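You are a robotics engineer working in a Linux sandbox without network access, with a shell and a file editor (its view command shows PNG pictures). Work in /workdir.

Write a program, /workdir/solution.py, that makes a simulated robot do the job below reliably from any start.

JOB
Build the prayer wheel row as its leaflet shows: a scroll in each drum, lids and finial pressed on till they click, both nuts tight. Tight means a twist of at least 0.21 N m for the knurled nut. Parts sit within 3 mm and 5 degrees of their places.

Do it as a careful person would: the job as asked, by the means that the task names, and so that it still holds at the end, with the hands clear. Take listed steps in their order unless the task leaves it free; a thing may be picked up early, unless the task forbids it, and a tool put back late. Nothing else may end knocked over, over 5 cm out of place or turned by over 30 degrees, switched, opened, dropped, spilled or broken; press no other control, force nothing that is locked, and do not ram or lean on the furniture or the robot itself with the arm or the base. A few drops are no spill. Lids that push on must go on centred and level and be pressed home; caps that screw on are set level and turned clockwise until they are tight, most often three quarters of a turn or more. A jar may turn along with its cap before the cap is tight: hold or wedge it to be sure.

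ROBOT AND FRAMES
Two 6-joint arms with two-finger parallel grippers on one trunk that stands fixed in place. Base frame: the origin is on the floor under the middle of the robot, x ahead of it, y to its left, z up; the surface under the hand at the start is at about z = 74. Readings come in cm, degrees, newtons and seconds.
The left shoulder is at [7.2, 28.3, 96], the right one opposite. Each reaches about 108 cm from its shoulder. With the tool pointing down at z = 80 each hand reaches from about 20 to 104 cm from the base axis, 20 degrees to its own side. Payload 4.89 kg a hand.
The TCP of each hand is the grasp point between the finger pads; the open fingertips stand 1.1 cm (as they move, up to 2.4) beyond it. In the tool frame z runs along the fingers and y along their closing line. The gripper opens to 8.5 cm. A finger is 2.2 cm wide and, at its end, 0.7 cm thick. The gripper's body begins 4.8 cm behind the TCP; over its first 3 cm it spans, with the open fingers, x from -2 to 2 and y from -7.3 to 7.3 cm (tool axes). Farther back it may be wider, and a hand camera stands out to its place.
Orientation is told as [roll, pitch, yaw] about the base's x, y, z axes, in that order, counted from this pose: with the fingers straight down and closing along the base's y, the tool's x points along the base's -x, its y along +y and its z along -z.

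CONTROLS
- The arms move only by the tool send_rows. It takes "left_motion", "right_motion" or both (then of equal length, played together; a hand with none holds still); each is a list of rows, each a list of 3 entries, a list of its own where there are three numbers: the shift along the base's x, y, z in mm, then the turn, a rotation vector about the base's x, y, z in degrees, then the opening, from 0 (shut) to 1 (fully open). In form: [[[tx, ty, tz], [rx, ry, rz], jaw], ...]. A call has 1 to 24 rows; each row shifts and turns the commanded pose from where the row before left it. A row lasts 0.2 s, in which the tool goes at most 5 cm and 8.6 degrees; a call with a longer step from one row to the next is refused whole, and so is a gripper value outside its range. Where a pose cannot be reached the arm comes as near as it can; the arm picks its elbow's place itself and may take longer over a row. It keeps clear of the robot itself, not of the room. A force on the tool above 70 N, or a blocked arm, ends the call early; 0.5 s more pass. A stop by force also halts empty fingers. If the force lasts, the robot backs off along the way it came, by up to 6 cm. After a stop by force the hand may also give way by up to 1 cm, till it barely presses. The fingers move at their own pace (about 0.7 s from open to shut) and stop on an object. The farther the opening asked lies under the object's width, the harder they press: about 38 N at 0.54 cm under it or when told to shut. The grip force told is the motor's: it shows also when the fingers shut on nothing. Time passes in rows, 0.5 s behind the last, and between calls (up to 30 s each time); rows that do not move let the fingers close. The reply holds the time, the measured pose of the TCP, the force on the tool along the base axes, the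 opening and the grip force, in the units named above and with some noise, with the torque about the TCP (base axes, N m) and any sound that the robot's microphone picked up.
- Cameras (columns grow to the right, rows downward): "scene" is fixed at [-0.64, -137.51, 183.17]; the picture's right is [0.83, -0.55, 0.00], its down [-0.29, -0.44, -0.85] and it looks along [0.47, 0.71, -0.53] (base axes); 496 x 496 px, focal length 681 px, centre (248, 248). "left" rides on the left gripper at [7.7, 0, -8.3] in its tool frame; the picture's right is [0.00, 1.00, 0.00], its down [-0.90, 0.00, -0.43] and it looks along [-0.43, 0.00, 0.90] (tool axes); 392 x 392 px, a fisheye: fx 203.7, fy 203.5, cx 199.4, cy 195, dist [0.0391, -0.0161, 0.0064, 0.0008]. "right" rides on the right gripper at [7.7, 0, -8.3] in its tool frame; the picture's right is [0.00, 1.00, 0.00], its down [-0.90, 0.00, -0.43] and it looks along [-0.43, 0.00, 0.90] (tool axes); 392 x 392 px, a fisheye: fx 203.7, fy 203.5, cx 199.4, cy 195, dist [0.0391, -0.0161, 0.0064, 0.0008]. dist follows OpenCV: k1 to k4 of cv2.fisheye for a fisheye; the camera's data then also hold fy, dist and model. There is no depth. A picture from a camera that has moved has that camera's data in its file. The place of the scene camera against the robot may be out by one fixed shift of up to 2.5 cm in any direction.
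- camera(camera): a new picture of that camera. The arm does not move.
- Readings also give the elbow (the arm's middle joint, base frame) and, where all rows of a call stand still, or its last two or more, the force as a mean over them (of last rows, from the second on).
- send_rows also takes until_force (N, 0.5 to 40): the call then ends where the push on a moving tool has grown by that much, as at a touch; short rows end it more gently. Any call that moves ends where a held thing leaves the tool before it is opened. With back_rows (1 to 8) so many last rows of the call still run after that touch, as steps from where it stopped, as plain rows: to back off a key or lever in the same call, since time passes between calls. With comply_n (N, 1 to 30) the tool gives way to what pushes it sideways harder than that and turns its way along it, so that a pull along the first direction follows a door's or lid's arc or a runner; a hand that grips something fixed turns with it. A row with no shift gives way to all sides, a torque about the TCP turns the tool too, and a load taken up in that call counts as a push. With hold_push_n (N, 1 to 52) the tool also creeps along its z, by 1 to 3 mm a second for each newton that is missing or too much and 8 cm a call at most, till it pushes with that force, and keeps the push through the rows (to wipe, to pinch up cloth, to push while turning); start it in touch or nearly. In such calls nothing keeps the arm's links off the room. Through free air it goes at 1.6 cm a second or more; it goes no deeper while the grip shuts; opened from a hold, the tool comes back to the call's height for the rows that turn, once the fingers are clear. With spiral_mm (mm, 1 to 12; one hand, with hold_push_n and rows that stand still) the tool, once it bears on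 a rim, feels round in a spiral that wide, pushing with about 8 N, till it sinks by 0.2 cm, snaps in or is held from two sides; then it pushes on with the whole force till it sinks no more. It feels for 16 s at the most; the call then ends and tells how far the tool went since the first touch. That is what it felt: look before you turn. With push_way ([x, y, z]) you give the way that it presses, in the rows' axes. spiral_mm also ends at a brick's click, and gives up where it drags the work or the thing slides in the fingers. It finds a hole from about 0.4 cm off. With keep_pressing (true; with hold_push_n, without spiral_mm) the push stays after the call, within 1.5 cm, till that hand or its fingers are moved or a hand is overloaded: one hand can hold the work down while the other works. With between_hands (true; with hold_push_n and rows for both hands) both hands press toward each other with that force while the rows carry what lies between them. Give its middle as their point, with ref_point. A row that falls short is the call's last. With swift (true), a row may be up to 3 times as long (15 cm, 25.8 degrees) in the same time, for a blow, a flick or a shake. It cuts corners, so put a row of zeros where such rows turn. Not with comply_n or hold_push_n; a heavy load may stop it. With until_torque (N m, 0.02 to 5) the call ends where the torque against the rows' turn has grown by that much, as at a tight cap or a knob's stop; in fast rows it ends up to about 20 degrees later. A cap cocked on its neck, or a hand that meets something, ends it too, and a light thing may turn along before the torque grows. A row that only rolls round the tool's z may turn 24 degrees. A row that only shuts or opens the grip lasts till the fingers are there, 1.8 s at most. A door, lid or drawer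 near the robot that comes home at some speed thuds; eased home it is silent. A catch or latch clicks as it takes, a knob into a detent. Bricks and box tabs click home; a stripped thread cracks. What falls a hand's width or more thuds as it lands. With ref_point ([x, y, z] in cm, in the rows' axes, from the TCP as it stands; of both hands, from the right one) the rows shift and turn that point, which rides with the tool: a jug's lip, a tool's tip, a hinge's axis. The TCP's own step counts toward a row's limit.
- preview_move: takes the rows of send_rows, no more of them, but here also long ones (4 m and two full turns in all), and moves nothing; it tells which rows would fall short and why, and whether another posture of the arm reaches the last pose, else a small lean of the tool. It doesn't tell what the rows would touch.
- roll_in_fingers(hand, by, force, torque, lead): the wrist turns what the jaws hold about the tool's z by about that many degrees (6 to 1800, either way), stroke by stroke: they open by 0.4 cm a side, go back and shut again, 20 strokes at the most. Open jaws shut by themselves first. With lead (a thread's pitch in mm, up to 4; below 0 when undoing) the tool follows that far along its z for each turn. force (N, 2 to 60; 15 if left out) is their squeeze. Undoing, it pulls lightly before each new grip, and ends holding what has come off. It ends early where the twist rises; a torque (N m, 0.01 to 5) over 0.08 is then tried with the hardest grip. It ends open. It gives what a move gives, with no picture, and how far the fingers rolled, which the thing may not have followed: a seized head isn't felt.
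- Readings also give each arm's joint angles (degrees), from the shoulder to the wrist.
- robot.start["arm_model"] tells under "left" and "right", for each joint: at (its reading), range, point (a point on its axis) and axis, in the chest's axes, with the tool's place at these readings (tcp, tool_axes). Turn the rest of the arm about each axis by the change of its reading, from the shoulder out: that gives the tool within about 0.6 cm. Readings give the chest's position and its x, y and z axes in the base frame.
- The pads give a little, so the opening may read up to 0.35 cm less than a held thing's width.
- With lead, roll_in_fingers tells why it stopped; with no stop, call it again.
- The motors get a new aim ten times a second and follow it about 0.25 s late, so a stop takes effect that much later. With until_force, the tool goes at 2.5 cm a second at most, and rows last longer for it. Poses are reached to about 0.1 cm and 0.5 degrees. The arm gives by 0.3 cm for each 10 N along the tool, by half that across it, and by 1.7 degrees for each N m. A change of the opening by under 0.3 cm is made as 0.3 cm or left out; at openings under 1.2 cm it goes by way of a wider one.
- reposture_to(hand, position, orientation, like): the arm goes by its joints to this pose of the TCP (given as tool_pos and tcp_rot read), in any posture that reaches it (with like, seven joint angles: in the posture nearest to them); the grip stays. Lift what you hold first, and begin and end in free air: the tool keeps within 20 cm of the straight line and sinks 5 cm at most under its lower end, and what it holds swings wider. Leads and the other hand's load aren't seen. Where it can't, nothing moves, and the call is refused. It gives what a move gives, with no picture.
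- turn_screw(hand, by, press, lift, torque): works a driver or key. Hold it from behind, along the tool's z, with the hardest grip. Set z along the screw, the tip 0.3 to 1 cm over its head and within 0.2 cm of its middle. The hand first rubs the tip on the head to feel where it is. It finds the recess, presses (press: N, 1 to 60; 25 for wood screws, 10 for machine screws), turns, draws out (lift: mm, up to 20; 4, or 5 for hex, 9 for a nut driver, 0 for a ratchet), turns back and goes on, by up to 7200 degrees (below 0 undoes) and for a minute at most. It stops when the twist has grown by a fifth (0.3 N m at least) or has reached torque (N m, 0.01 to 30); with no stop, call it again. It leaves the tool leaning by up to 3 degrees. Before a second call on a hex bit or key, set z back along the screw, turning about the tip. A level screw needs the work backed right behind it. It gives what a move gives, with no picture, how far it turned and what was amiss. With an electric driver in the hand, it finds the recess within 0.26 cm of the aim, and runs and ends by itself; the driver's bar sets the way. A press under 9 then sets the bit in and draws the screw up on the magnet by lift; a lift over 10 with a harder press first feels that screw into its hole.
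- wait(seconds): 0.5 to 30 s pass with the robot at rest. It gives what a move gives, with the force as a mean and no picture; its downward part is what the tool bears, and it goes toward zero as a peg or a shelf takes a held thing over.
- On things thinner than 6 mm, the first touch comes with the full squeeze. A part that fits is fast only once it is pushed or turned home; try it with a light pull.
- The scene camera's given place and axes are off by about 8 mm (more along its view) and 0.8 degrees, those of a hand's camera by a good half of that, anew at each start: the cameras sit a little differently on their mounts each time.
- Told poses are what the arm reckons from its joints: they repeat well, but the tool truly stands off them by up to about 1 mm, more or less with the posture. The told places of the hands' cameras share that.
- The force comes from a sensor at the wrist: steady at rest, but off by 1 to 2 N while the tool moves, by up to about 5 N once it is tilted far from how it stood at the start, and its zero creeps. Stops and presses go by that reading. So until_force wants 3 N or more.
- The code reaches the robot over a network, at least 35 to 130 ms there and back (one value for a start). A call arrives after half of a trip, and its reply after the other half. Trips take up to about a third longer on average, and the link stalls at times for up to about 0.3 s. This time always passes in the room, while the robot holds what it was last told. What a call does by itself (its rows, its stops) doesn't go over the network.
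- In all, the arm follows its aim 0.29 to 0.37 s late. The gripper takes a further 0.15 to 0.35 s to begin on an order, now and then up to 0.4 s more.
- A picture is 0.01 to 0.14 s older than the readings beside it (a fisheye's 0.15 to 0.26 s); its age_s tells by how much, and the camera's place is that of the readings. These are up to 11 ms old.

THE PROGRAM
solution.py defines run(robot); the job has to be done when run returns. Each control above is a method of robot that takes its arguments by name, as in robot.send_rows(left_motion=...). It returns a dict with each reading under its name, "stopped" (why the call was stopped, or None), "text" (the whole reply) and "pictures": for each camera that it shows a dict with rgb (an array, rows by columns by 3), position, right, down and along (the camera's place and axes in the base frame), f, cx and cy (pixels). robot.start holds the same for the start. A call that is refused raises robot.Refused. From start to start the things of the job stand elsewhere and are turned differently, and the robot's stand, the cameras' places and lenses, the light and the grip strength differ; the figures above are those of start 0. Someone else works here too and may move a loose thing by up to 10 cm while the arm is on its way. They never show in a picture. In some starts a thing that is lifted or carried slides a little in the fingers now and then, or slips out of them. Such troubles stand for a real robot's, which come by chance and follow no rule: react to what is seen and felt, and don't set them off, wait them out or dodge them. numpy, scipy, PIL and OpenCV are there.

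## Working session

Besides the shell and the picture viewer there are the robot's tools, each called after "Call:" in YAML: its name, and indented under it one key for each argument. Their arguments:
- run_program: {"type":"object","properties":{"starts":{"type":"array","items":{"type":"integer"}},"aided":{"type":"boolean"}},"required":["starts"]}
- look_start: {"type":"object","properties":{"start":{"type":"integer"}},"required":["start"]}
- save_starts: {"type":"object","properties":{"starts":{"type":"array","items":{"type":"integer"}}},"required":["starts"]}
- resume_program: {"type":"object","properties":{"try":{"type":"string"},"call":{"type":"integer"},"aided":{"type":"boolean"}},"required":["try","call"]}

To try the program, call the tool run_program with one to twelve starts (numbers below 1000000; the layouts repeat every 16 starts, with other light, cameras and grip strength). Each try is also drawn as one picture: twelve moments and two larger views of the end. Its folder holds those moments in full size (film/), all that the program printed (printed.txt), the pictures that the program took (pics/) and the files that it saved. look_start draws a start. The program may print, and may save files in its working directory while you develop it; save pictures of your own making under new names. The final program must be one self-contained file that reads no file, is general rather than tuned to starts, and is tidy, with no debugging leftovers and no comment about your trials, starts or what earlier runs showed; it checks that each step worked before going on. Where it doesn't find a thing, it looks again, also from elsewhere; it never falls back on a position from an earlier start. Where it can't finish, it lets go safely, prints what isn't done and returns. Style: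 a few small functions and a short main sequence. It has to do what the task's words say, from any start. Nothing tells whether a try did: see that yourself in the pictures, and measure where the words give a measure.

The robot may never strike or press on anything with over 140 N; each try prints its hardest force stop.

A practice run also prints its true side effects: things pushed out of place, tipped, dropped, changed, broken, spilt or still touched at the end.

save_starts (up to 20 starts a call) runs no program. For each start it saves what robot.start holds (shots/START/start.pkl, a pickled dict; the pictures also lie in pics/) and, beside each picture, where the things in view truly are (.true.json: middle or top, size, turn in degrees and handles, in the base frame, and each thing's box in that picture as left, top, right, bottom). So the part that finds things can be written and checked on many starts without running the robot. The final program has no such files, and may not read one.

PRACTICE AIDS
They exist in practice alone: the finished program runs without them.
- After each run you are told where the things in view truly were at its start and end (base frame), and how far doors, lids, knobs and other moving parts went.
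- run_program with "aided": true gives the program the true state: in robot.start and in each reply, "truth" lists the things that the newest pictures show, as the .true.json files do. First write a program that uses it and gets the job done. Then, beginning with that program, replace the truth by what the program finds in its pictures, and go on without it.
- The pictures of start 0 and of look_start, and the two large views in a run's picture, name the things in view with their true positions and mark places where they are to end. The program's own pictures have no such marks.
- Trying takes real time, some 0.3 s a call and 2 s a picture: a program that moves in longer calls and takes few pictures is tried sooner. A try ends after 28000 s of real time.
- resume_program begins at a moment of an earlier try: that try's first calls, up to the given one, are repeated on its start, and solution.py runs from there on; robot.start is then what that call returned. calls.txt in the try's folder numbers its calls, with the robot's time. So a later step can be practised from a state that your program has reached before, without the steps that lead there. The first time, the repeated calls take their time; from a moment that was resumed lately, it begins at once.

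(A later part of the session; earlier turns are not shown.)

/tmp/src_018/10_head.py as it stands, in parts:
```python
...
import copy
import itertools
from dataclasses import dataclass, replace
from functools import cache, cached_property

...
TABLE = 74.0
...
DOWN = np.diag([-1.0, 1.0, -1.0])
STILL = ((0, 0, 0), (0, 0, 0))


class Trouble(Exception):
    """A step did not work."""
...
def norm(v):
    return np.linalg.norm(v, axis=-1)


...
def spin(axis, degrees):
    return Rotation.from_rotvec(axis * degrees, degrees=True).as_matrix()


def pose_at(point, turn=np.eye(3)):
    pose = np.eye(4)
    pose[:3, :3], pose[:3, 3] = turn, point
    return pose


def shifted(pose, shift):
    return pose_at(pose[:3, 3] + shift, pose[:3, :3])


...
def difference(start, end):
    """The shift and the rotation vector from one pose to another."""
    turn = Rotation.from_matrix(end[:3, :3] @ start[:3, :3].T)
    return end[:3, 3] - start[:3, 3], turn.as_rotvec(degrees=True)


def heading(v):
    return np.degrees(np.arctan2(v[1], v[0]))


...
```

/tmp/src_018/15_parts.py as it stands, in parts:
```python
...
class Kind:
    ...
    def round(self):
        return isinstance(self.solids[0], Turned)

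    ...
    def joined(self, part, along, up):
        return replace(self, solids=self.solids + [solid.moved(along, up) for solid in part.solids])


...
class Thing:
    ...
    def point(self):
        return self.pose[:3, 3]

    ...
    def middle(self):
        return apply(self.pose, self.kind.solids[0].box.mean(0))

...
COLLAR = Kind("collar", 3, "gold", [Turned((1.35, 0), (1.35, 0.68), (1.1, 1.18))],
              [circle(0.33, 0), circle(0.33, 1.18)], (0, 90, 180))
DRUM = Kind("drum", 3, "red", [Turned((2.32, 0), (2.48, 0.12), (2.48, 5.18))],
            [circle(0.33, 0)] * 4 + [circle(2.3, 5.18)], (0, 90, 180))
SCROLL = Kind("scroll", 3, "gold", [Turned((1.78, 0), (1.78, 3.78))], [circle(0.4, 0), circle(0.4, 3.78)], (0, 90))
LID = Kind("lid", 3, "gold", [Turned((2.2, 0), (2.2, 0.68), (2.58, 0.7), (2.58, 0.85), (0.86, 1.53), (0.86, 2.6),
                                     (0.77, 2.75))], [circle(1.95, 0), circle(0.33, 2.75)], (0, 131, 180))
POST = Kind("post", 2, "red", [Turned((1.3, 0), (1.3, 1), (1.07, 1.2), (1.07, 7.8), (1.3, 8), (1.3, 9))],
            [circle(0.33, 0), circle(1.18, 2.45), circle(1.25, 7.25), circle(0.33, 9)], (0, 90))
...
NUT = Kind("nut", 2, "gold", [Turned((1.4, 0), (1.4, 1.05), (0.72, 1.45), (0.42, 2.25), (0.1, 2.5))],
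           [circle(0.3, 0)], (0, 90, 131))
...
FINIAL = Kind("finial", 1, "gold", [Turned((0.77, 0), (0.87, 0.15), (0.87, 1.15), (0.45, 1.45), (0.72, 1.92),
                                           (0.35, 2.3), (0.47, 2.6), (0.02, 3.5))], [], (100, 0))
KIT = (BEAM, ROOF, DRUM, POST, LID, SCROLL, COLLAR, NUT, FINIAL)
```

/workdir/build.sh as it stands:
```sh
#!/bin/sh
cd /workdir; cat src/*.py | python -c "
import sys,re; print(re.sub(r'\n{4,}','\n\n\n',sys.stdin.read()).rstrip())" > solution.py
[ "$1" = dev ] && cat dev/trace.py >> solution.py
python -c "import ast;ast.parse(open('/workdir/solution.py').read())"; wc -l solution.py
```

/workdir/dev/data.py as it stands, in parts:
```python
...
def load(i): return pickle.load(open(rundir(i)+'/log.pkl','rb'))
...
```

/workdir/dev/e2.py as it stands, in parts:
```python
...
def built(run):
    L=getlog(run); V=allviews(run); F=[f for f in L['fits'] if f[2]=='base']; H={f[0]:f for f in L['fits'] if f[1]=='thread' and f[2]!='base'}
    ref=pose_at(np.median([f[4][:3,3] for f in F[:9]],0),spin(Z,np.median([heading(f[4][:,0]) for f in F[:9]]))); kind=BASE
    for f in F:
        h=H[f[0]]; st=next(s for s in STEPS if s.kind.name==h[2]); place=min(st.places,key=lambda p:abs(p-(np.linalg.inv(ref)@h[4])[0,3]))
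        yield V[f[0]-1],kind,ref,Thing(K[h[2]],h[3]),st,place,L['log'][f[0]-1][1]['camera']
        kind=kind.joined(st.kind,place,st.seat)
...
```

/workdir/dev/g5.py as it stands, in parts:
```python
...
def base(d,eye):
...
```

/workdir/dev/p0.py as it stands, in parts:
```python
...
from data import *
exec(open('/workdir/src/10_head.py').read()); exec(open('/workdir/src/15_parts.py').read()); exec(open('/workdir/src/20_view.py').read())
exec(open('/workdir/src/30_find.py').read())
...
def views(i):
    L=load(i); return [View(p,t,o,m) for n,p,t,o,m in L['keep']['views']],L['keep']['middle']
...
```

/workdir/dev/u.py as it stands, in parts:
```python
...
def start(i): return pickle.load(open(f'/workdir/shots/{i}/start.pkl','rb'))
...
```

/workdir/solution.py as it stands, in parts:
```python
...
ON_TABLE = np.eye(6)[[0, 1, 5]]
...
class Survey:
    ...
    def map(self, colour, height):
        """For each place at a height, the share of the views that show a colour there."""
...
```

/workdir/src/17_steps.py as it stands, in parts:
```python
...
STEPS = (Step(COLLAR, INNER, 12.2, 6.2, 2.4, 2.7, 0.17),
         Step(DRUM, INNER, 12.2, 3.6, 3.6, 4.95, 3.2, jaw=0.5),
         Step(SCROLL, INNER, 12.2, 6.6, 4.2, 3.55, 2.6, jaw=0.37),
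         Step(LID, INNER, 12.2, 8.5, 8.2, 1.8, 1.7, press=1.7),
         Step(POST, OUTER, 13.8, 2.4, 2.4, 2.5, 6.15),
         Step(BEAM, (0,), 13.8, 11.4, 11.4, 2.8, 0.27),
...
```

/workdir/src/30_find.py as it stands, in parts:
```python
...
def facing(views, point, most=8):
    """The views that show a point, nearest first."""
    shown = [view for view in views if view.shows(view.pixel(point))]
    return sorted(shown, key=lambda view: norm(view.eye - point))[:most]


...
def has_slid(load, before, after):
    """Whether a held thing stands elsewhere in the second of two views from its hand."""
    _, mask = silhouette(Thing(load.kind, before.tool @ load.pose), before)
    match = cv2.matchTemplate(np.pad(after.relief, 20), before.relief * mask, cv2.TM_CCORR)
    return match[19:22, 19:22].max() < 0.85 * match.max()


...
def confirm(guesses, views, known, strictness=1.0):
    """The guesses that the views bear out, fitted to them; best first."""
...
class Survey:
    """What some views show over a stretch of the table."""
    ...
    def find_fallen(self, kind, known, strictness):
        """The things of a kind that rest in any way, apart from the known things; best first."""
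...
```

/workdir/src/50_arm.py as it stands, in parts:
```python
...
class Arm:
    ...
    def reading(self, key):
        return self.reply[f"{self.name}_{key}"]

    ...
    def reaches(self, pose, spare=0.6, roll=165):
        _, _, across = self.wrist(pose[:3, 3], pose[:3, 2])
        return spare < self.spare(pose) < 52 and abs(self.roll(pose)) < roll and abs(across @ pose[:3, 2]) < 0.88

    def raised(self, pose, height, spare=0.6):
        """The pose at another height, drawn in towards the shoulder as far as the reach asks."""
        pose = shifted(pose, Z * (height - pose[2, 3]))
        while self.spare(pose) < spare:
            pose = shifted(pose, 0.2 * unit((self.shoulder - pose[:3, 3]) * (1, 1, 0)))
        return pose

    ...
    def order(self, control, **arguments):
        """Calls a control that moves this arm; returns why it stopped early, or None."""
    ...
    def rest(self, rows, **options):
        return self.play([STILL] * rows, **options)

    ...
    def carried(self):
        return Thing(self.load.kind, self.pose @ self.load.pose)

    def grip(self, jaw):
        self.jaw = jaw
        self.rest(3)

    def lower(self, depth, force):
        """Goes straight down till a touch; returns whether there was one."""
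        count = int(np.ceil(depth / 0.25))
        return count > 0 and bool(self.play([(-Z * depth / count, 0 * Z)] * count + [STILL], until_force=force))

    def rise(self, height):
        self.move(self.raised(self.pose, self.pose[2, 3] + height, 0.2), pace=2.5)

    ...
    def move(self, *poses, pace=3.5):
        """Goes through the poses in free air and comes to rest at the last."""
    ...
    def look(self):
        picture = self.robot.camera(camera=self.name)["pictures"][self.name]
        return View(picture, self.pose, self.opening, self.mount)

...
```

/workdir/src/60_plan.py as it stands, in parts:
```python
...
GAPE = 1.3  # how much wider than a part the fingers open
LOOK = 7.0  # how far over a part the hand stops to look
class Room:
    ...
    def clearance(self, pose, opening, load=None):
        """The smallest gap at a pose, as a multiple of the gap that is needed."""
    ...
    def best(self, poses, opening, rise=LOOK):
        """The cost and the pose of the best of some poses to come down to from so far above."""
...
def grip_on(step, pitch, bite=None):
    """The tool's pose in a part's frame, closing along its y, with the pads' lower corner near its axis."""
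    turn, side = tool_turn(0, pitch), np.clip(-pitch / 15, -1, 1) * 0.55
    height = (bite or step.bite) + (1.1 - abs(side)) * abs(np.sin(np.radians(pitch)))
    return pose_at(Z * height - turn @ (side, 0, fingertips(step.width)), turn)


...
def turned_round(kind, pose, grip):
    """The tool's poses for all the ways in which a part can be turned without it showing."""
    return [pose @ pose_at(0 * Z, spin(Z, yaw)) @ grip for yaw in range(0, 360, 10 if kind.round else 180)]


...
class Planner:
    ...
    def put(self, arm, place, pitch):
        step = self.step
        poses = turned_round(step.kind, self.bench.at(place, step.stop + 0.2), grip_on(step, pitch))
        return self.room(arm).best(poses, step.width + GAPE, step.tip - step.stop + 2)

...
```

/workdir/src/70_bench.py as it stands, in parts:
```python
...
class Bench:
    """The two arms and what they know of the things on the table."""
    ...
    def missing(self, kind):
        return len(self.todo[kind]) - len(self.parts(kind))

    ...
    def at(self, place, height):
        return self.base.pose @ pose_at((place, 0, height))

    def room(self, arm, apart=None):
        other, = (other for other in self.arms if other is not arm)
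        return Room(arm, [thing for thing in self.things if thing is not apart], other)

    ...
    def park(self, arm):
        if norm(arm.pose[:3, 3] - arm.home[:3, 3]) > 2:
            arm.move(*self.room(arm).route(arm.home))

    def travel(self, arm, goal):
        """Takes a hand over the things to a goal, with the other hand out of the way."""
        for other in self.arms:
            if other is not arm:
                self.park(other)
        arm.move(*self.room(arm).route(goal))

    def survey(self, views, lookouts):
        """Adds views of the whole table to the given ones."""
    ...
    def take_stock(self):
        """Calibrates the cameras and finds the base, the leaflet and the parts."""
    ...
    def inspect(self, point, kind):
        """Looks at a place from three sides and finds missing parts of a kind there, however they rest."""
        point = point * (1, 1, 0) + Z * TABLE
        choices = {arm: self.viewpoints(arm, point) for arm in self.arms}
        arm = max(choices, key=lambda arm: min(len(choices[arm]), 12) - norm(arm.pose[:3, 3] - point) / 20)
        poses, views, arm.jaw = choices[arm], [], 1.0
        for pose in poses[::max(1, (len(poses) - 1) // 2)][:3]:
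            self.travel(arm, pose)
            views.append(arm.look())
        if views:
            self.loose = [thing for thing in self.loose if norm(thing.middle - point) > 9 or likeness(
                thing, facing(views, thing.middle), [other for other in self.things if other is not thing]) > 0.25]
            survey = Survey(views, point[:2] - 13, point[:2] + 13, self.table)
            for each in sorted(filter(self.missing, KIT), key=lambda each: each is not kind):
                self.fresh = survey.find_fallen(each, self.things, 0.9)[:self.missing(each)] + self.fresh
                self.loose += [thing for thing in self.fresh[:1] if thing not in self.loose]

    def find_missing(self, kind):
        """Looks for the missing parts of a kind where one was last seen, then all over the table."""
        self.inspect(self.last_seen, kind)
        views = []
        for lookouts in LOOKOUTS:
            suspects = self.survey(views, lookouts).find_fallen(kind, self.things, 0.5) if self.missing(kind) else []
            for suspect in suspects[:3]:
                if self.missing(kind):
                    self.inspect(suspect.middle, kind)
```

```bash
cd /workdir && python - <<'E'
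p='src/70_bench.py'; s=open(p).read()
a=s.index("        if views:\n"); b=s.index("    def find_missing")
s=s[:a]+'''        if not views:
            return
        for thing in [thing for thing in self.loose if norm(thing.middle - point) < 9]:
            if likeness(thing, facing(views, thing.middle), [other for other in self.things if other is not thing]) < 0.25:
                self.loose.remove(thing)
        survey, self.fresh = Survey(views, point[:2] - 13, point[:2] + 13, self.table), []
        for each in sorted(filter(self.missing, KIT), key=lambda each: each is not kind):
            found = survey.find_fallen(each, self.things, 0.9)[:self.missing(each)]
            self.loose += found
            self.fresh += found

'''+s[b:]
open(p,'w').write(s)
p='src/10_head.py'; s=open(p).read()
s=s.replace("STILL = ((0, 0, 0), (0, 0, 0))\n","STILL = ((0, 0, 0), (0, 0, 0))\nCAMERA = (7.7, 0, -8.3)  # in the tool frame\n").replace("import itertools\n","import itertools\nfrom contextlib import suppress\n")
open(p,'w').write(s)
E
cat > src/80_job.py <<'E'


# ---------------------------------------------------------------- handling a part

def held_as(tool, thing):
    """The thing in the tool's frame, as the pads centre and align it."""
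    pose = np.linalg.inv(tool) @ thing.pose
    return Thing(thing.kind, pose_at(pose[:3, 3] * (1, 0, 1), spin(Y, heading(pose[[2, 0], 2]))))


def foot_height(arm):
    return arm.carried.point[2] - TABLE


def check_grip(arm):
    if not arm.holding:
        raise Trouble(f"the {arm.load.kind.name} is not in the fingers")


def let_go(arm, rise):
    if arm.load:
        arm.grip(min(1.0, (arm.opening + GAPE) / 8.5))
    arm.load = None
    arm.rise(rise)


def look_at(bench, arm, thing):
    """Finds a loose thing anew from close by and takes it off the list."""
    bench.loose.remove(thing)
    bench.last_seen = thing.middle
    for found in confirm([thing], [arm.look()], bench.things) + [thing] * (thing in bench.fresh):
        if norm(found.middle - thing.middle) < 1:
            return found
    raise Trouble(f"the {thing.kind.name} is not where it was")


def pick_up(bench, plan):
    """Grips a part and lifts it; returns a view of it in the fingers."""
    arm, step = plan.arm, plan.step
    arm.jaw = (plan.width + GAPE) / 8.5
    bench.travel(arm, shifted(plan.pick, Z * LOOK))
    thing = look_at(bench, arm, plan.thing)
    pick = thing.pose @ np.linalg.inv(plan.thing.pose) @ plan.pick
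    arm.move(shifted(pick, Z * (LOOK - 1)))
    arm.lower(arm.pose[2, 3] - pick[2, 3], 6)
    if arm.pose[2, 3] < pick[2, 3] + 0.3:
        arm.grip(step.jaw)
        arm.load = held_as(arm.pose, thing)
    if not arm.holding or plan.place is not None and abs(arm.opening - step.width) > 0.35:
        bench.failed.append(plan.pick)
        let_go(arm, LOOK)
        raise Trouble(f"the {step.kind.name} was not gripped")
    view = arm.look()
    thing, _ = fit(arm.carried, [view], bench.things, ON_TABLE[:2], doubt=0.05)
    arm.load = Thing(step.kind, np.linalg.inv(arm.pose) @ thing.pose)
    arm.rise(LOOK)
    return view


def set_down(bench, arm, pose):
    """Sets the held part down on the table, with the tool at about the given pose."""
    bench.travel(arm, shifted(pose, Z * LOOK))
    check_grip(arm)
    arm.lower(LOOK + 0.5, 4)
    bench.last_seen = arm.carried.middle
    let_go(arm, LOOK)


def line_up(bench, plan, gripped):
    """Brings the held part just over its rod, pegs or pin."""
    arm, step = plan.arm, plan.step
    yaw = round(heading(plan.put[:, 1]) - heading(bench.base.pose[:, 1]), -1)

    def tool_at(height):
        return bench.at(plan.place, height) @ pose_at(0 * Z, spin(Z, yaw)) @ np.linalg.inv(arm.load.pose)

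    bench.travel(arm, tool_at(step.tip + 1.5))
    check_grip(arm)
    view = arm.look()
    if has_slid(arm.load, gripped, view):
        raise Trouble(f"the {step.kind.name} has slid in the fingers")
    freedoms = ON_TABLE * [[1], [1], [0.05]]
    bench.base, _ = fit(bench.base, [view], [arm.carried] + bench.loose, freedoms, (3, 2, 1.2), 0.03)
    arm.move(tool_at(step.tip + 0.9))
    arm.move(tool_at(step.tip + 0.5))


def thread(arm, step):
    """Takes the held part down its rod, pegs or pin, feeling for them where it catches."""
    depth = step.stop if step.stop > step.seat + 1 else step.stop - 0.5
    for _ in range(3):
        arm.lower(foot_height(arm) - depth, 5)
        if foot_height(arm) < step.seat - 0.4:
            raise Trouble(f"the {step.kind.name} does not meet its seat")
        if foot_height(arm) < step.stop + 0.25 or not arm.holding:
            return
        arm.rest(4, hold_push_n=8, spiral_mm=4, push_way=[0, 0, -1])
    raise Trouble(f"the {step.kind.name} does not go on")


def screw_tight(arm):
    """Runs a nut down its thread; returns whether it has come tight there."""
    rolled = 0
    for _ in range(5):
        stopped = arm.order("roll_in_fingers", hand=arm.name, by=720, force=20, torque=0.3, lead=1.0)
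        rolled += abs(arm.reply["fingers rolled"])
        if "torque asked" in str(stopped):
            return rolled > 720
    return False


def press(bench, step, arm, pose):
    """Presses a part down from above, harder and harder till it clicks."""
    clicks, arm.jaw = arm.clicks, (step.width + GAPE) / 8.5 if step.kind is LID else 0
    bench.travel(arm, shifted(pose, Z * LOOK))
    arm.move(shifted(pose, Z * 3))
    arm.lower(arm.pose[2, 3] - pose[2, 3], 6)
    arm.grip(0)
    for force in (20, 35, 50):
        if arm.clicks == clicks:
            arm.rest(8, hold_push_n=force)
    if step.kind is LID:
        arm.grip((step.width + GAPE) / 8.5)
    arm.rise(LOOK)
    return arm.clicks > clicks


def press_home(bench, plan):
    """Presses a part home with one hand or the other; returns whether it has clicked."""
    step = plan.step
    poses = turned_round(step.kind, bench.at(plan.place, step.seat + 0.3), grip_on(step, 0, step.press))
    for arm in sorted(bench.arms, key=lambda arm: arm is not plan.arm) * 2:
        _, pose = bench.room(arm).best(filter(bench.untried, poses), step.width + GAPE)
        with suppress(Trouble):
            if pose is not None and press(bench, step, arm, pose):
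                return True
        bench.failed += [pose] * (pose is not None)
    return False


def check_seat(bench, plan):
    """Looks whether a part is in its place and, if it does not show there, whether it lies beside it."""
    thing = Thing(plan.step.kind, bench.at(plan.place, plan.step.seat))
    arm = min(bench.arms, key=lambda arm: norm(arm.pose[:3, 3] - thing.middle))
    if likeness(thing, [arm.look()], []) > 0.1:
        return True
    bench.last_seen = thing.middle
    bench.find_missing(thing.kind)
    if not bench.missing(thing.kind):
        raise Trouble(f"the {thing.kind.name} has not stayed in its place")
    return False


def put_on(bench, plan, gripped):
    """Puts the held part in its place and makes it fast there."""
    arm, step, clicks = plan.arm, plan.step, plan.arm.clicks
    line_up(bench, plan, gripped)
    thread(arm, step)
    fast = step.kind is not NUT or screw_tight(arm)
    let_go(arm, step.tip + 2 - foot_height(arm))
    if step.press and arm.clicks == clicks:
        fast = press_home(bench, plan)
    if not (check_seat(bench, plan) and fast):
        bench.doubts.append(f"a {step.kind.name} may not be home")
    bench.todo[step.kind].remove(plan.place)
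    bench.base = Thing(bench.base.kind.joined(step.kind, plan.place, step.seat), bench.base.pose)


def empty_hand(bench, plan):
    """After a mishap, sets back a part that is still held, or notes where it was lost."""
    arm = plan.arm
    if arm.holding:
        arm.rise(max(1, plan.step.tip + 2 - foot_height(arm)))
        set_down(bench, arm, plan.pick)
    elif arm.load:
        bench.last_seen = arm.carried.middle
        let_go(arm, 3)


# ---------------------------------------------------------------- the job

def work(bench, step, next_plan):
    """Follows plans for a step till none is left, and makes up for mishaps."""
    plan, mishaps = None, 0
    for _ in range(30):
        try:
            if plan:
                empty_hand(bench, plan)
            if mishaps > 7:
                break
            for kind in filter(bench.missing, dict.fromkeys([plan.step.kind if plan else step.kind, step.kind])):
                bench.find_missing(kind)
            plan = next_plan(bench, step)
            if plan is None:
                return
            gripped = pick_up(bench, plan)
            if plan.place is None:
                set_down(bench, plan.arm, plan.put)
            else:
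                put_on(bench, plan, gripped)
        except Trouble as trouble:
            print(f"Mishap: {trouble}.")
            mishaps += 1
    raise Trouble(f"too many mishaps with the {step.kind.name}")


def clear_hands(bench):
    for arm in bench.arms:
        with suppress(Trouble):
            if arm.holding:
                arm.lower(foot_height(arm) + 0.5, 4)
                let_go(arm, LOOK)
            bench.park(arm)


def run(robot):
    bench = Bench(robot)
    try:
        bench.take_stock()
        work(bench, STEPS[-1], plan_to_lay_out)
        for step in STEPS:
            work(bench, step, plan_to_build)
    except Trouble as trouble:
        print(f"Giving up: {trouble}.")
    clear_hands(bench)
    left = [f"{len(places)} x {kind.name} not put on" for kind, places in bench.todo.items() if places] + bench.doubts
    print("Not done: " + "; ".join(left) + "." if left else "The prayer wheel row is built.")
E
cat > dev/trace.py <<'E'


import pickle as _pk, traceback as _tb, sys as _sys, time as _time, os as _os
_run = run
_ev = []
_L = None
def _note(s, end=' '): _ev.append(s + end)
def _r(v, n=2): return '(' + ','.join(f'{x:.{n}f}'.replace('0.', '.', 1) if abs(x) < 1 else f'{x:.{n}f}' for x in np.atleast_1d(v)) + ')'
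_fit = fit
_fits = []
def fit(thing, views, others, *a, **k):
    new, sh = _fit(thing, views, others, *a, **k); who = _sys._getframe(1).f_code.co_name
    if who in ('pick_up', 'line_up'):
        d, rv = difference(thing.pose, new.pose); d = d @ views[0].tool[:3, :3] if who == 'pick_up' else d
        _note(f"{'b' if who == 'line_up' else 'p'}{_r(d[:2])}s{sh*100:.0f}")
        _fits.append((len(_L.log), who, thing.kind.name, thing.pose, new.pose))
    return new, sh
_likeness = likeness
def likeness(thing, views, others):
    r = _likeness(thing, views, others)
    if _sys._getframe(1).f_code.co_name == 'check_seat':
        _note(f'seat{100*r:.0f}'); _fits.append((len(_L.log), 'seat', thing.kind.name, thing.pose, thing.pose))
    return r
def _wrap(name, before=None, after=None, cls=None):
    f = getattr(cls, name) if cls else globals()[name]
    def g(*a, **k):
        if before: before(*a, **k)
        r = f(*a, **k)
        if after: after(r, *a, **k)
        return r
    if cls: setattr(cls, name, g)
    else: globals()[name] = g
def _lean(p): return f'{np.degrees(np.arccos(-p[2, 2])):.0f}' + ('u' if p[2, 0] < -.05 else '')
def _seen(r, b, p, k):
    _note('INSPECT' + _r(p[:2], 0) + ''.join(f'={t.kind.name}/{t.tilt}{_r(t.middle[:2], 1)}' for t in b.fresh))
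    tr = [x for _, _, rep in _L.log[-1:] if isinstance(rep, dict) for x in rep.get('truth', []) if k.name in x['name'] and norm(np.array(x['centre'][:2]) - p[:2]) < 14]
    if tr: _note('true' + ''.join(f"/{x['tilt']}{_r(x['centre'][:2], 1)}" for x in tr))
    _fits.extend((len(_L.log), 'inspect', t.kind.name, t.pose, t.pose) for t in b.fresh)
_wrap('pick_up', lambda b, p: _note(f"\n#{len(_L.log)} {p.step.kind.name}/{p.thing.tilt} {p.arm.name[0]} lean{_lean(p.pick)} {_r(p.thing.middle[:2],0)}->{p.place if p.place is not None else 'lean' + _lean(p.put) + _r(p.put[:2, 3], 0)}"))
_wrap('look_at', None, lambda r, b, a, t: _note('look' + _r((r.middle - t.middle)[:2]) + ('F' if r is t else '')))
_wrap('lower', None, lambda r, a, *x, **k: a.load and _note(f"{'T' if r else 'v'}{foot_height(a):.2f}"), Arm)
_wrap('grip', None, lambda r, a, j: a.reading('grip_force') > 10 and _note(f'g{a.opening:.2f}'), Arm)
_wrap('inspect', lambda b, *x: setattr(b, 'fresh', []), _seen, Bench)
_wrap('survey', lambda *x: _note('SURVEY'), None, Bench)
_wrap('take_stock', lambda b, *x: globals().update(_B=b), lambda r, b, *x: _note(f'stock {len(b.loose)}/19 base {_r(b.base.point[:2])} {heading(b.base.pose[:,0]):.1f}'), Bench)
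_print = print
_said = []
def print(*a): _said.append(' '.join(map(str, a))); _note('!! ' + _said[-1] + ' !!')
class _Log:
    def __init__(s, r): s._r = r; s.start = r.start; s.Refused = r.Refused; s.log = [('start', {}, {k: v for k, v in r.start.items() if k != 'pictures'})]
    def __getattr__(s, n):
        f = getattr(s._r, n)
        def g(**k):
            try: rep = f(**k)
            except s.Refused as e:
                s.log.append((n, k, str(e))); raise
            s.log.append((n, k, {a: b for a, b in rep.items() if a != 'text' and (n == 'camera' or a not in ('pictures', 'truth'))}))
            h = k.get('hand') or ('left' if 'left_motion' in k else 'right')
            if 'spiral_mm' in k: _note('SPIRAL' + _r(rep.get(f'the {h} tool went since the first touch', [9])))
            elif 'hold_push_n' in k: _note(f"push{k['hold_push_n']}@{rep[h+'_tool_pos'][2]:.2f}")
            if n == 'roll_in_fingers': _note(f"roll{rep['fingers rolled']:.0f}" + (f"[{rep['stopped'][-16:]}]" if rep['stopped'] else ''))
            if rep.get('heard'): _note(f"<{rep['heard']}>")
            for key in rep:
                if 'out of reach' in key: _note('<REACH ' + str(rep[key])[:90] + '>')
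            if n == 'send_rows' and rep['stopped'] and 'as much as was asked' not in rep['stopped'] and 'it sank' not in rep['stopped']: _note('<LEFT>' if 'left the tool' in rep['stopped'] else '<' + rep['stopped'][:90] + '>')
            return rep
        return g
def run(robot):
    global _L
    _L = _Log(robot); t0 = _time.process_time()
    try: _run(_L)
    except Exception: _note('\n' + _tb.format_exc()[-900:]); _print('CRASH', _tb.format_exc()[-200:])
    finally:
        import resource
        _note(f"\nend t={[r for _, _, r in _L.log if isinstance(r, dict) and 'time' in r][-1]['time']} calls={len(_L.log)} cpu={_time.process_time()-t0:.0f} mem={resource.getrusage(0).ru_maxrss>>10}")
        _pk.dump(dict(log=_L.log, fits=_fits, mounts={a.name: a.mount for a in _B.arms}), open('log.pkl', 'wb')); open('trace.txt', 'w').write(''.join(_ev) + '\n')
        _print(sum(e.startswith('Mishap') for e in _said), 'mishaps;', _said[-1:], _ev[-1].strip())
E
cat > dev/fumble.py <<'E'


# practice only: lets the first parts of each kind fall, to exercise the recovery
_FUMBLE = {COLLAR: 2, DRUM: 1, SCROLL: 1, LID: 2, POST: 1, NUT: 2, FINIAL: 1}
_line_up = line_up
def line_up(bench, plan, gripped):
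    rng = np.random.default_rng(int(abs(plan.pick[0, 3]) * 1e4)); arm = plan.arm
    if _FUMBLE.get(plan.step.kind):
        _FUMBLE[plan.step.kind] -= 1
        pose = arm.raised(arm.pose, arm.pose[2, 3] + rng.uniform(1, 5), 3)
        for _ in range(30):
            goal = pose_at(pose[:3, 3], spin(pose[:3, 1], rng.uniform(-45, 45)) @ pose[:3, :3])
            if arm.reaches(goal) and bench.room(arm).clearance(goal, 8.5, arm.load) > 1.5: pose = goal; break
        arm.move(pose); arm.grip(1.0); arm.rest(5); arm.jaw = 1.0
        raise Trouble('FUMBLE')
    _line_up(bench, plan, gripped)
_work = work
def work(bench, step, next_plan):
    try: _work(bench, step, next_plan)
    except Trouble as e: print('SKIP', e)
E
./build.sh dev; awk 'length>120{print FILENAME": "FNR": "length}' src/*.py; cat dev/q0.py; cat dev/p15.py
```

```text
1480 solution.py
src/60_plan.py: 167: 123
src/70_bench.py: 127: 123
import sys,glob,time; sys.path.insert(0,'/workdir/dev')
from data import *
for f in sorted(glob.glob('/workdir/src/*.py')): exec(compile(open(f).read(),f,'exec'))
K={k.name:k for k in KIT+(BASE,LEAFLET)}
class R0:
    def __init__(s,i): s.start=pickle.load(open(f'/workdir/shots/{i}/start.pkl','rb'))
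def setpose(a,p):
    a.reply=dict(a.reply); a.reply[a.name+'_tool_pos']=p[:3,3]; a.reply[a.name+'_tcp_rot']=Rotation.from_matrix(p[:3,:3]@DOWN).as_euler('xyz',degrees=True)
def bench(i):
    W={**pickle.load(open('/workdir/dev/cand_0.pkl','rb')),**pickle.load(open('/workdir/dev/cand_8.pkl','rb'))}[i]; T=[Thing(K[n],p) for n,p in W]
    b=Bench(R0(i)); b.base=T[0]; b.fixed=[T[1]]+[Thing(CLEAT,b.base.pose@pose_at((14.35*x,3.9*y,0))) for x in (-1,1) for y in (-1,1)]; b.loose=T[2:]
    c=T[0].point; b.table=Survey([],(0,0),(1,1)); b.table.outline=np.float32([(c[0]-42,c[1]-62),(c[0]+40,c[1]-62),(c[0]+40,c[1]+62),(c[0]-42,c[1]+62)])
    for a in b.arms: setpose(a,a.home)
    return b
if __name__=='__main__':
  for i in map(int,sys.argv[1:]):
    b=bench(i); t0=time.time(); out=[]
    try:
      st=STEPS[-1]; f=[t for t in b.loose if t.kind is FINIAL]; import copy; c=copy.copy(b); c.loose=f
      for s in STEPS[:-1]:
          for p in s.places: c.base=Thing(c.base.kind.joined(s.kind,p,s.seat),c.base.pose)
      if not Planner(c,st).direct(f,(0,)):
          p=Planner(b,st).fetch(f,(0,)); H=np.linalg.inv(p.pick)@p.thing.pose; b.loose.remove(f[0]); b.loose.append(Thing(FINIAL,p.put@H)); out.append(f'EARLY {p.arm.name} lean {180-tilt(p.pick):.0f} open {p.opening:.1f} -> {b.loose[-1].point.round()}')
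      for st in STEPS:
        places=list(st.places)
        while places:
            P=Planner(b,st); things=[t for t in b.loose if t.kind is st.kind]
            p=P.direct(things,places) or P.fetch(things,places); a=p.arm
            for o in b.arms:
                if o is not a: setpose(o,o.home)
            H=np.linalg.inv(p.pick)@p.thing.pose; th=round(np.degrees(np.arccos(np.clip(-H[2,2],-1,1))))
            r1=b.room(a).route(shifted(p.pick,Z*LOOK),st.width+GAPE); setpose(a,shifted(p.pick,Z*LOOK)); b.loose.remove(p.thing)
            rise=LOOK if p.place is None else st.tip-st.stop+1
            r2=b.room(a).route(shifted(p.put,Z*rise),st.width,Thing(st.kind,H)); setpose(a,shifted(p.put,Z*(rise+1)))
            out.append(f"{st.kind.name[:3]}{a.name[0].upper()}{th}"+('*' if p.place is None else '')+('v' if len(r1)+len(r2)>6 else ''))
            if p.place is None:
                q=p.put@H; b.loose.append(Thing(st.kind,pose_at((*q[:2,3],TABLE),spin(Z,heading(q[:,2] if st.kind is FINIAL else q[:,0])))@st.kind.rest))
            else: b.base=Thing(b.base.kind.joined(st.kind,p.place,st.seat),b.base.pose); places.remove(p.place)
    except Trouble as e: out.append('TROUBLE '+str(e))
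    print(i,round(time.time()-t0),' '.join(o for o in out if o[4:]!='0'),flush=True)
from p6 import *
B=pickle.load(open('bases.pkl','rb'))
for i in map(int,sys.argv[2:]):
    V,m=views(i); t0=time.time()
    if sys.argv[1]=='8': V=V[6:10]+V[16:]
    S=Survey(V,m[:2]+(-25,-80),m[:2]+(72,80)); W=[]
    for k in (BASE,LEAFLET)+KIT: W+=S.find(k,k.rest,W,k.count)
    print(i,round(time.time()-t0,1),len(W),'missing',[k.name for k in (BASE,LEAFLET)+KIT if sum(t.kind is k for t in W)<k.count],
      'wrong',[t.kind.name for t in W if t.kind.name in NM.values() and tr(i,t.point).split()[0]!=t.kind.name],'maxerr',max(float((tr(i,t.point).split()+['9'])[1]) for t in W if t.kind.name in NM.values()),W[0].point.round(2),round(heading(W[0].pose[:,0]),1),flush=True)
```

```bash
cd /workdir && wc -l src/*.py && cat build.sh && cat src/00*.py src/1*.py
```

```text
   91 src/10_head.py
  201 src/15_parts.py
   26 src/17_steps.py
  146 src/20_view.py
  201 src/30_find.py
  161 src/50_arm.py
  213 src/60_plan.py
  143 src/70_bench.py
  227 src/80_job.py
 1409 total
#!/bin/sh
cd /workdir; cat src/*.py | python -c "
import sys,re; print(re.sub(r'\n{4,}','\n\n\n',sys.stdin.read()).rstrip())" > solution.py
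[ "$1" = dev ] && cat dev/trace.py >> solution.py
python -c "import ast;ast.parse(open('/workdir/solution.py').read())"; wc -l solution.py
"""Builds the prayer wheel row in the order of its leaflet.

Lengths are in cm and angles in degrees.  A pose is a 4 x 4 matrix in the base frame; a part's own
frame has its origin under its middle, z along its bore and x along its length.
"""
import copy
import itertools
from contextlib import suppress
from dataclasses import dataclass, replace
from functools import cache, cached_property

import cv2
import numpy as np
from scipy.ndimage import binary_erosion
from scipy.optimize import least_squares
from scipy.spatial import cKDTree
from scipy.spatial.distance import cdist
from scipy.spatial.transform import Rotation

TABLE = 74.0
X, Y, Z = np.eye(3)
DOWN = np.diag([-1.0, 1.0, -1.0])
STILL = ((0, 0, 0), (0, 0, 0))
CAMERA = (7.7, 0, -8.3)  # in the tool frame


class Trouble(Exception):
    """A step did not work."""


# ---------------------------------------------------------------- geometry

def norm(v):
    return np.linalg.norm(v, axis=-1)


def unit(v):
    return v / (norm(v)[..., None] + 1e-12)


def spin(axis, degrees):
    return Rotation.from_rotvec(axis * degrees, degrees=True).as_matrix()


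def pose_at(point, turn=np.eye(3)):
    pose = np.eye(4)
    pose[:3, :3], pose[:3, 3] = turn, point
    return pose


def shifted(pose, shift):
    return pose_at(pose[:3, 3] + shift, pose[:3, :3])


def apply(pose, points):
    return np.asarray(points) @ pose[:3, :3].T + pose[:3, 3]


def difference(start, end):
    """The shift and the rotation vector from one pose to another."""
    turn = Rotation.from_matrix(end[:3, :3] @ start[:3, :3].T)
    return end[:3, 3] - start[:3, 3], turn.as_rotvec(degrees=True)


def heading(v):
    return np.degrees(np.arctan2(v[1], v[0]))


def tool_turn(yaw, pitch=0, roll=0):
    """The fingers straight down, pitched about their closing line, rolled across it, and yawed."""
    return spin(Z, yaw) @ spin(X, roll) @ spin(Y, pitch) @ DOWN


def fingertips(opening):
    """How far the fingertips stand beyond the TCP."""
    return 2.35 - 1.25 * (max(opening - 2, 0) / 6.5) ** 2


def hand_balls(opening):
    """Balls (x, y, z, radius) in the tool frame that stand for the gripper and its camera."""
    y, z = opening / 2, fingertips(opening)
    finger = [(x, y + 0.35, z - back, 0.45) for x in (-0.7, 0, 0.7) for back in (0.45, 1.1, 1.8, 2.5)]
    for side in (-1, 1):
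        finger += [(0.5 * side, y + 0.9, z - 3.7, 0.9), (0.5 * side, y + 2.3, z - 5.1, 1.0),
                   (side, y + 0.9, z - 5.2, 1.0), (0.5 * side, y / 2 + 4, -5.5, 1.2),
                   (0.5 * side, 5.8, -7.0, 1.2), (0, 2.4 + side, -7.0, 2.1)]
    body = [(0, 0, -7, 2.1), (0, 0, -11.5, 4.2), (0, 0, -15, 4.2), (0, 0, -19, 4.2),
            (-5, 0, -12.5, 2.8), (8.4, 0, -9.7, 2.8)]
    return np.vstack([finger, np.multiply(finger, (1, -1, 1, 1)), body])




# ---------------------------------------------------------------- the kit

def line_edges(ends, spacing=0.3):
    """Rows of (point, tangent) along straight lines."""
    rows = [np.zeros((0, 6))]
    for a, b in ends:
        count = int(np.clip(norm(b - a) / spacing, 1, 40))
        shares = (np.arange(count)[:, None] + 0.5) / count
        rows.append(np.hstack([a + shares * (b - a), np.tile(unit(b - a), (count, 1))]))
    return np.vstack(rows)


def circle(radius, height, at=0):
    """Rows of (point, tangent) round a level circle."""
    angles = np.linspace(0, 2 * np.pi, int(10 + 16 * radius), endpoint=False)
    out = np.column_stack([np.cos(angles), np.sin(angles), 0 * angles])
    return np.hstack([radius * out + (at, 0, height), np.cross(Z, out)])


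def bounding_box(rims):
    points = np.vstack(rims)[:, :3]
    return np.array([points.min(0), points.max(0)])


class Turned:
    """A solid of revolution, given by (radius, height) pairs, standing at some x."""

    def __init__(self, *profile, at=0):
        self.radii, self.heights = np.array(profile, float).T
        self.foot = X * at
        self.rims = [circle(radius, height, at) for radius, height in profile]
        self.box = bounding_box(self.rims)

    def moved(self, along, up):
        return Turned(*zip(self.radii, self.heights + up), at=self.foot[0] + along)

    def contains(self, points, margin):
        radius = np.interp(points[..., 2], self.heights, self.radii, -9, -9)
        return norm((points - self.foot)[..., :2]) < radius + margin

    def edges(self, eye):
        eye, ends = eye - self.foot, []
        for (r0, h0), (r1, h1) in itertools.pairwise(zip(self.radii, self.heights)):
            cosine = (r0 + (r1 - r0) / (h1 - h0) * (eye[2] - h0)) / (norm(eye[:2]) + 1e-6)
            if abs(cosine) < 1:
                for angle in np.arctan2(eye[1], eye[0]) + np.arccos(cosine) * np.array([1, -1]):
                    out = np.array([np.cos(angle), np.sin(angle), 0])
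                    ends.append((self.foot + r0 * out + h0 * Z, self.foot + r1 * out + h1 * Z))
        return np.vstack(self.rims + [line_edges(ends)])


class Block:
    """A solid with rectangular sections, given by (half length, half width, height)."""

    def __init__(self, *sections):
        self.lengths, self.widths, self.heights = np.array(sections, float).T
        corners = np.array(sections)[:, None] * [(1, 1, 1), (-1, 1, 1), (-1, -1, 1), (1, -1, 1)]
        self.rims = [line_edges(zip(rim, np.roll(rim, 1, 0))) for rim in corners]
        self.box = bounding_box(self.rims)
        self.ribs = line_edges(zip(corners[:-1].reshape(-1, 3), corners[1:].reshape(-1, 3)))

    def moved(self, along, up):
        return Block(*zip(self.lengths, self.widths, self.heights + up))

    def contains(self, points, margin):
        x, y, z = np.moveaxis(points, -1, 0)
        length, width = (np.interp(z, self.heights, half, -9, -9) for half in (self.lengths, self.widths))
        return (np.abs(x) < length + margin) & (np.abs(y) < width + margin)

    def edges(self, eye):
        return np.vstack(self.rims + [self.ribs])


@dataclass(eq=False)
class Kind:
    """A kind of part: its looks, and the tilts at which it rests on the table, the usual one first."""
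    name: str
    count: int
    colour: str
    solids: list
    marks: list
    tilts: tuple = (0,)
    likeness: float = 0.52

    @cached_property
    def hull(self):
        return np.vstack([rim[:, :3] for solid in self.solids for rim in solid.rims])

    @cached_property
    def skin(self):
        """Points all over the surface."""
        points = [self.hull]
        for solid in self.solids:
            cells = np.stack(np.meshgrid(*(np.linspace(a, b, int((b - a) / 0.4) + 2) for a, b in solid.box.T)), -1)
            inside = solid.contains(cells, 0.01)
            points.append(cells[inside & ~binary_erosion(inside)])
        return np.vstack(points)

    @cached_property
    def size(self):
        """Half length, half width and height."""
        return np.abs(self.hull).max(0)

    @property
    def round(self):
        return isinstance(self.solids[0], Turned)

    @cached_property
    def waist(self):
        """The point of the axis where it is widest."""
        radii = norm(self.hull[:, :2])
        return Z * self.hull[radii > radii.max() - 0.01, 2].mean()

    def yaws(self, tilted, spacing):
        """The ways it can face at a tilt, as far as they look different."""
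        return range(0, 360 if tilted % 180 else 1 if self.round else 180, spacing)

    def resting(self, point, yaw, tilted):
        """A thing of this kind on the table, with its middle over a point."""
        turn = spin(Z, yaw) @ spin(Y, tilted)
        x, y, _ = turn @ self.solids[0].box.mean(0)
        return Thing(self, pose_at((point[0] - x, point[1] - y, TABLE - min(0, *self.hull @ turn[2])), turn))

    def joined(self, part, along, up):
        return replace(self, solids=self.solids + [solid.moved(along, up) for solid in part.solids])


@dataclass(eq=False)
class Thing:
    kind: Kind
    pose: np.ndarray

    @property
    def point(self):
        return self.pose[:3, 3]

    @cached_property
    def middle(self):
        return apply(self.pose, self.kind.solids[0].box.mean(0))

    @property
    def tilt(self):
        return round(np.degrees(np.arccos(np.clip(self.pose[2, 2], -1, 1))))

    def meets(self, others):
        return any(other.contains(self.middle, 0.7) or self.contains(other.middle, 0.7)
                   or norm(other.middle - self.middle) < 2.2 for other in others)

    def own(self, points):
        return (points - self.point) @ self.pose[:3, :3]

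    def contains(self, points, margin=0):
        return np.any([solid.contains(self.own(points), margin) for solid in self.kind.solids], 0)

    def hides(self, points, eye):
        """Which of the points lie behind this thing or inside it."""
        starts, rays = self.own(points), unit(self.own(eye) - self.own(points))
        hidden = np.zeros(len(points), bool)
        for solid in self.kind.solids:
            bounds = (solid.box[:, None] - starts) / (rays + 1e-9)
            enter, leave = np.maximum(bounds.min(0).max(1), 0.12), bounds.max(0).min(1)
            hit = enter < leave
            if hit.any():
                along = np.linspace(enter[hit], leave[hit], 20)[..., None]
                hidden[hit] |= solid.contains(starts[hit] + rays[hit] * along, -0.02).any(0)
        return hidden

    def edges(self, eye):
        """Points and tangents of the edges that show from the eye."""
        rows = np.vstack([solid.edges(self.own(eye)) for solid in self.kind.solids] + self.kind.marks)
        points, tangents = apply(self.pose, rows[:, :3]), rows[:, 3:] @ self.pose[:3, :3].T
        shown = ~self.hides(points, eye)
        return points[shown], tangents[shown]


INNER, OUTER = (0, 7.0, -7.0), (12.8, -12.8)

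BASE = Kind("base", 1, "dark", [Block((14.9, 4.17, 1.15), (14.9, 4.17, 2.39))]
            + [Turned((0.29, 2.4), (0.29, 12.0), at=x) for x in INNER]
            + [Turned((0.29, 2.4), (0.29, 13.6), at=x) for x in OUTER], [], likeness=0.3)
CLEAT = Kind("cleat", 4, "wood", [Block((2.25, 1.9, 0), (2.25, 1.9, 1.15))], [])
LEAFLET = Kind("leaflet", 1, "white", [Block((21.3, 11, 0), (21.3, 0.2, 28))], [], likeness=0.3)
COLLAR = Kind("collar", 3, "gold", [Turned((1.35, 0), (1.35, 0.68), (1.1, 1.18))],
              [circle(0.33, 0), circle(0.33, 1.18)], (0, 90, 180))
DRUM = Kind("drum", 3, "red", [Turned((2.32, 0), (2.48, 0.12), (2.48, 5.18))],
            [circle(0.33, 0)] * 4 + [circle(2.3, 5.18)], (0, 90, 180))
SCROLL = Kind("scroll", 3, "gold", [Turned((1.78, 0), (1.78, 3.78))], [circle(0.4, 0), circle(0.4, 3.78)], (0, 90))
LID = Kind("lid", 3, "gold", [Turned((2.2, 0), (2.2, 0.68), (2.58, 0.7), (2.58, 0.85), (0.86, 1.53), (0.86, 2.6),
                                     (0.77, 2.75))], [circle(1.95, 0), circle(0.33, 2.75)], (0, 131, 180))
POST = Kind("post", 2, "red", [Turned((1.3, 0), (1.3, 1), (1.07, 1.2), (1.07, 7.8), (1.3, 8), (1.3, 9))],
            [circle(0.33, 0), circle(1.18, 2.45), circle(1.25, 7.25), circle(0.33, 9)], (0, 90))
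BEAM = Kind("beam", 1, "red", [Block((14.8, 1.4, 0), (14.8, 1.4, 1.4))], [circle(0.32, 1.4, x) for x in INNER + OUTER])
NUT = Kind("nut", 2, "gold", [Turned((1.4, 0), (1.4, 1.05), (0.72, 1.45), (0.42, 2.25), (0.1, 2.5))],
           [circle(0.3, 0)], (0, 90, 131))
ROOF = Kind("roof", 1, "red", [Block((10.28, 3.3, 0), (10.28, 3.3, 0.76), (7, 0.8, 2.33), (7, 0.8, 3.3)),
                               Turned((0.3, 3.3), (0.3, 4.4))], [], likeness=0.4)
FINIAL = Kind("finial", 1, "gold", [Turned((0.77, 0), (0.87, 0.15), (0.87, 1.15), (0.45, 1.45), (0.72, 1.92),
                                           (0.35, 2.3), (0.47, 2.6), (0.02, 3.5))], [], (100, 0))
KIT = (BEAM, ROOF, DRUM, POST, LID, SCROLL, COLLAR, NUT, FINIAL)


@dataclass(eq=False)
class Step:
    """A step of the leaflet.  Heights are those of the part's foot over the table."""
    kind: Kind
    places: tuple   # along the base
    tip: float      # where it meets the rod, pegs or pin
    stop: float     # how far down the hand takes it
    seat: float     # where it ends
    width: float    # between the pads
    bite: float     # how near to its foot the fingertips come
    jaw: float = 0  # the opening asked for to grip it
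    leans: tuple = (0, 8, 16, 24, 32)  # of the hand that puts it on, the best first
    press: float = 0  # how far over its foot the fingertips press it home, if it clicks


STEPS = (Step(COLLAR, INNER, 12.2, 6.2, 2.4, 2.7, 0.17),
         Step(DRUM, INNER, 12.2, 3.6, 3.6, 4.95, 3.2, jaw=0.5),
         Step(SCROLL, INNER, 12.2, 6.6, 4.2, 3.55, 2.6, jaw=0.37),
         Step(LID, INNER, 12.2, 8.5, 8.2, 1.8, 1.7, press=1.7),
         Step(POST, OUTER, 13.8, 2.4, 2.4, 2.5, 6.15),
         Step(BEAM, (0,), 13.8, 11.4, 11.4, 2.8, 0.27),
         Step(NUT, OUTER, 13.8, 13.4, 12.8, 2.7, 0.2, leans=(0,)),
         Step(ROOF, (0,), 13.6, 12.8, 12.8, 1.6, 2.55),
         Step(FINIAL, (0,), 17.2, 16.7, 16.1, 1.7, -0.35, leans=(72, 80, 64), press=3.5))cat: 'src/00*.py': No such file or directory
```

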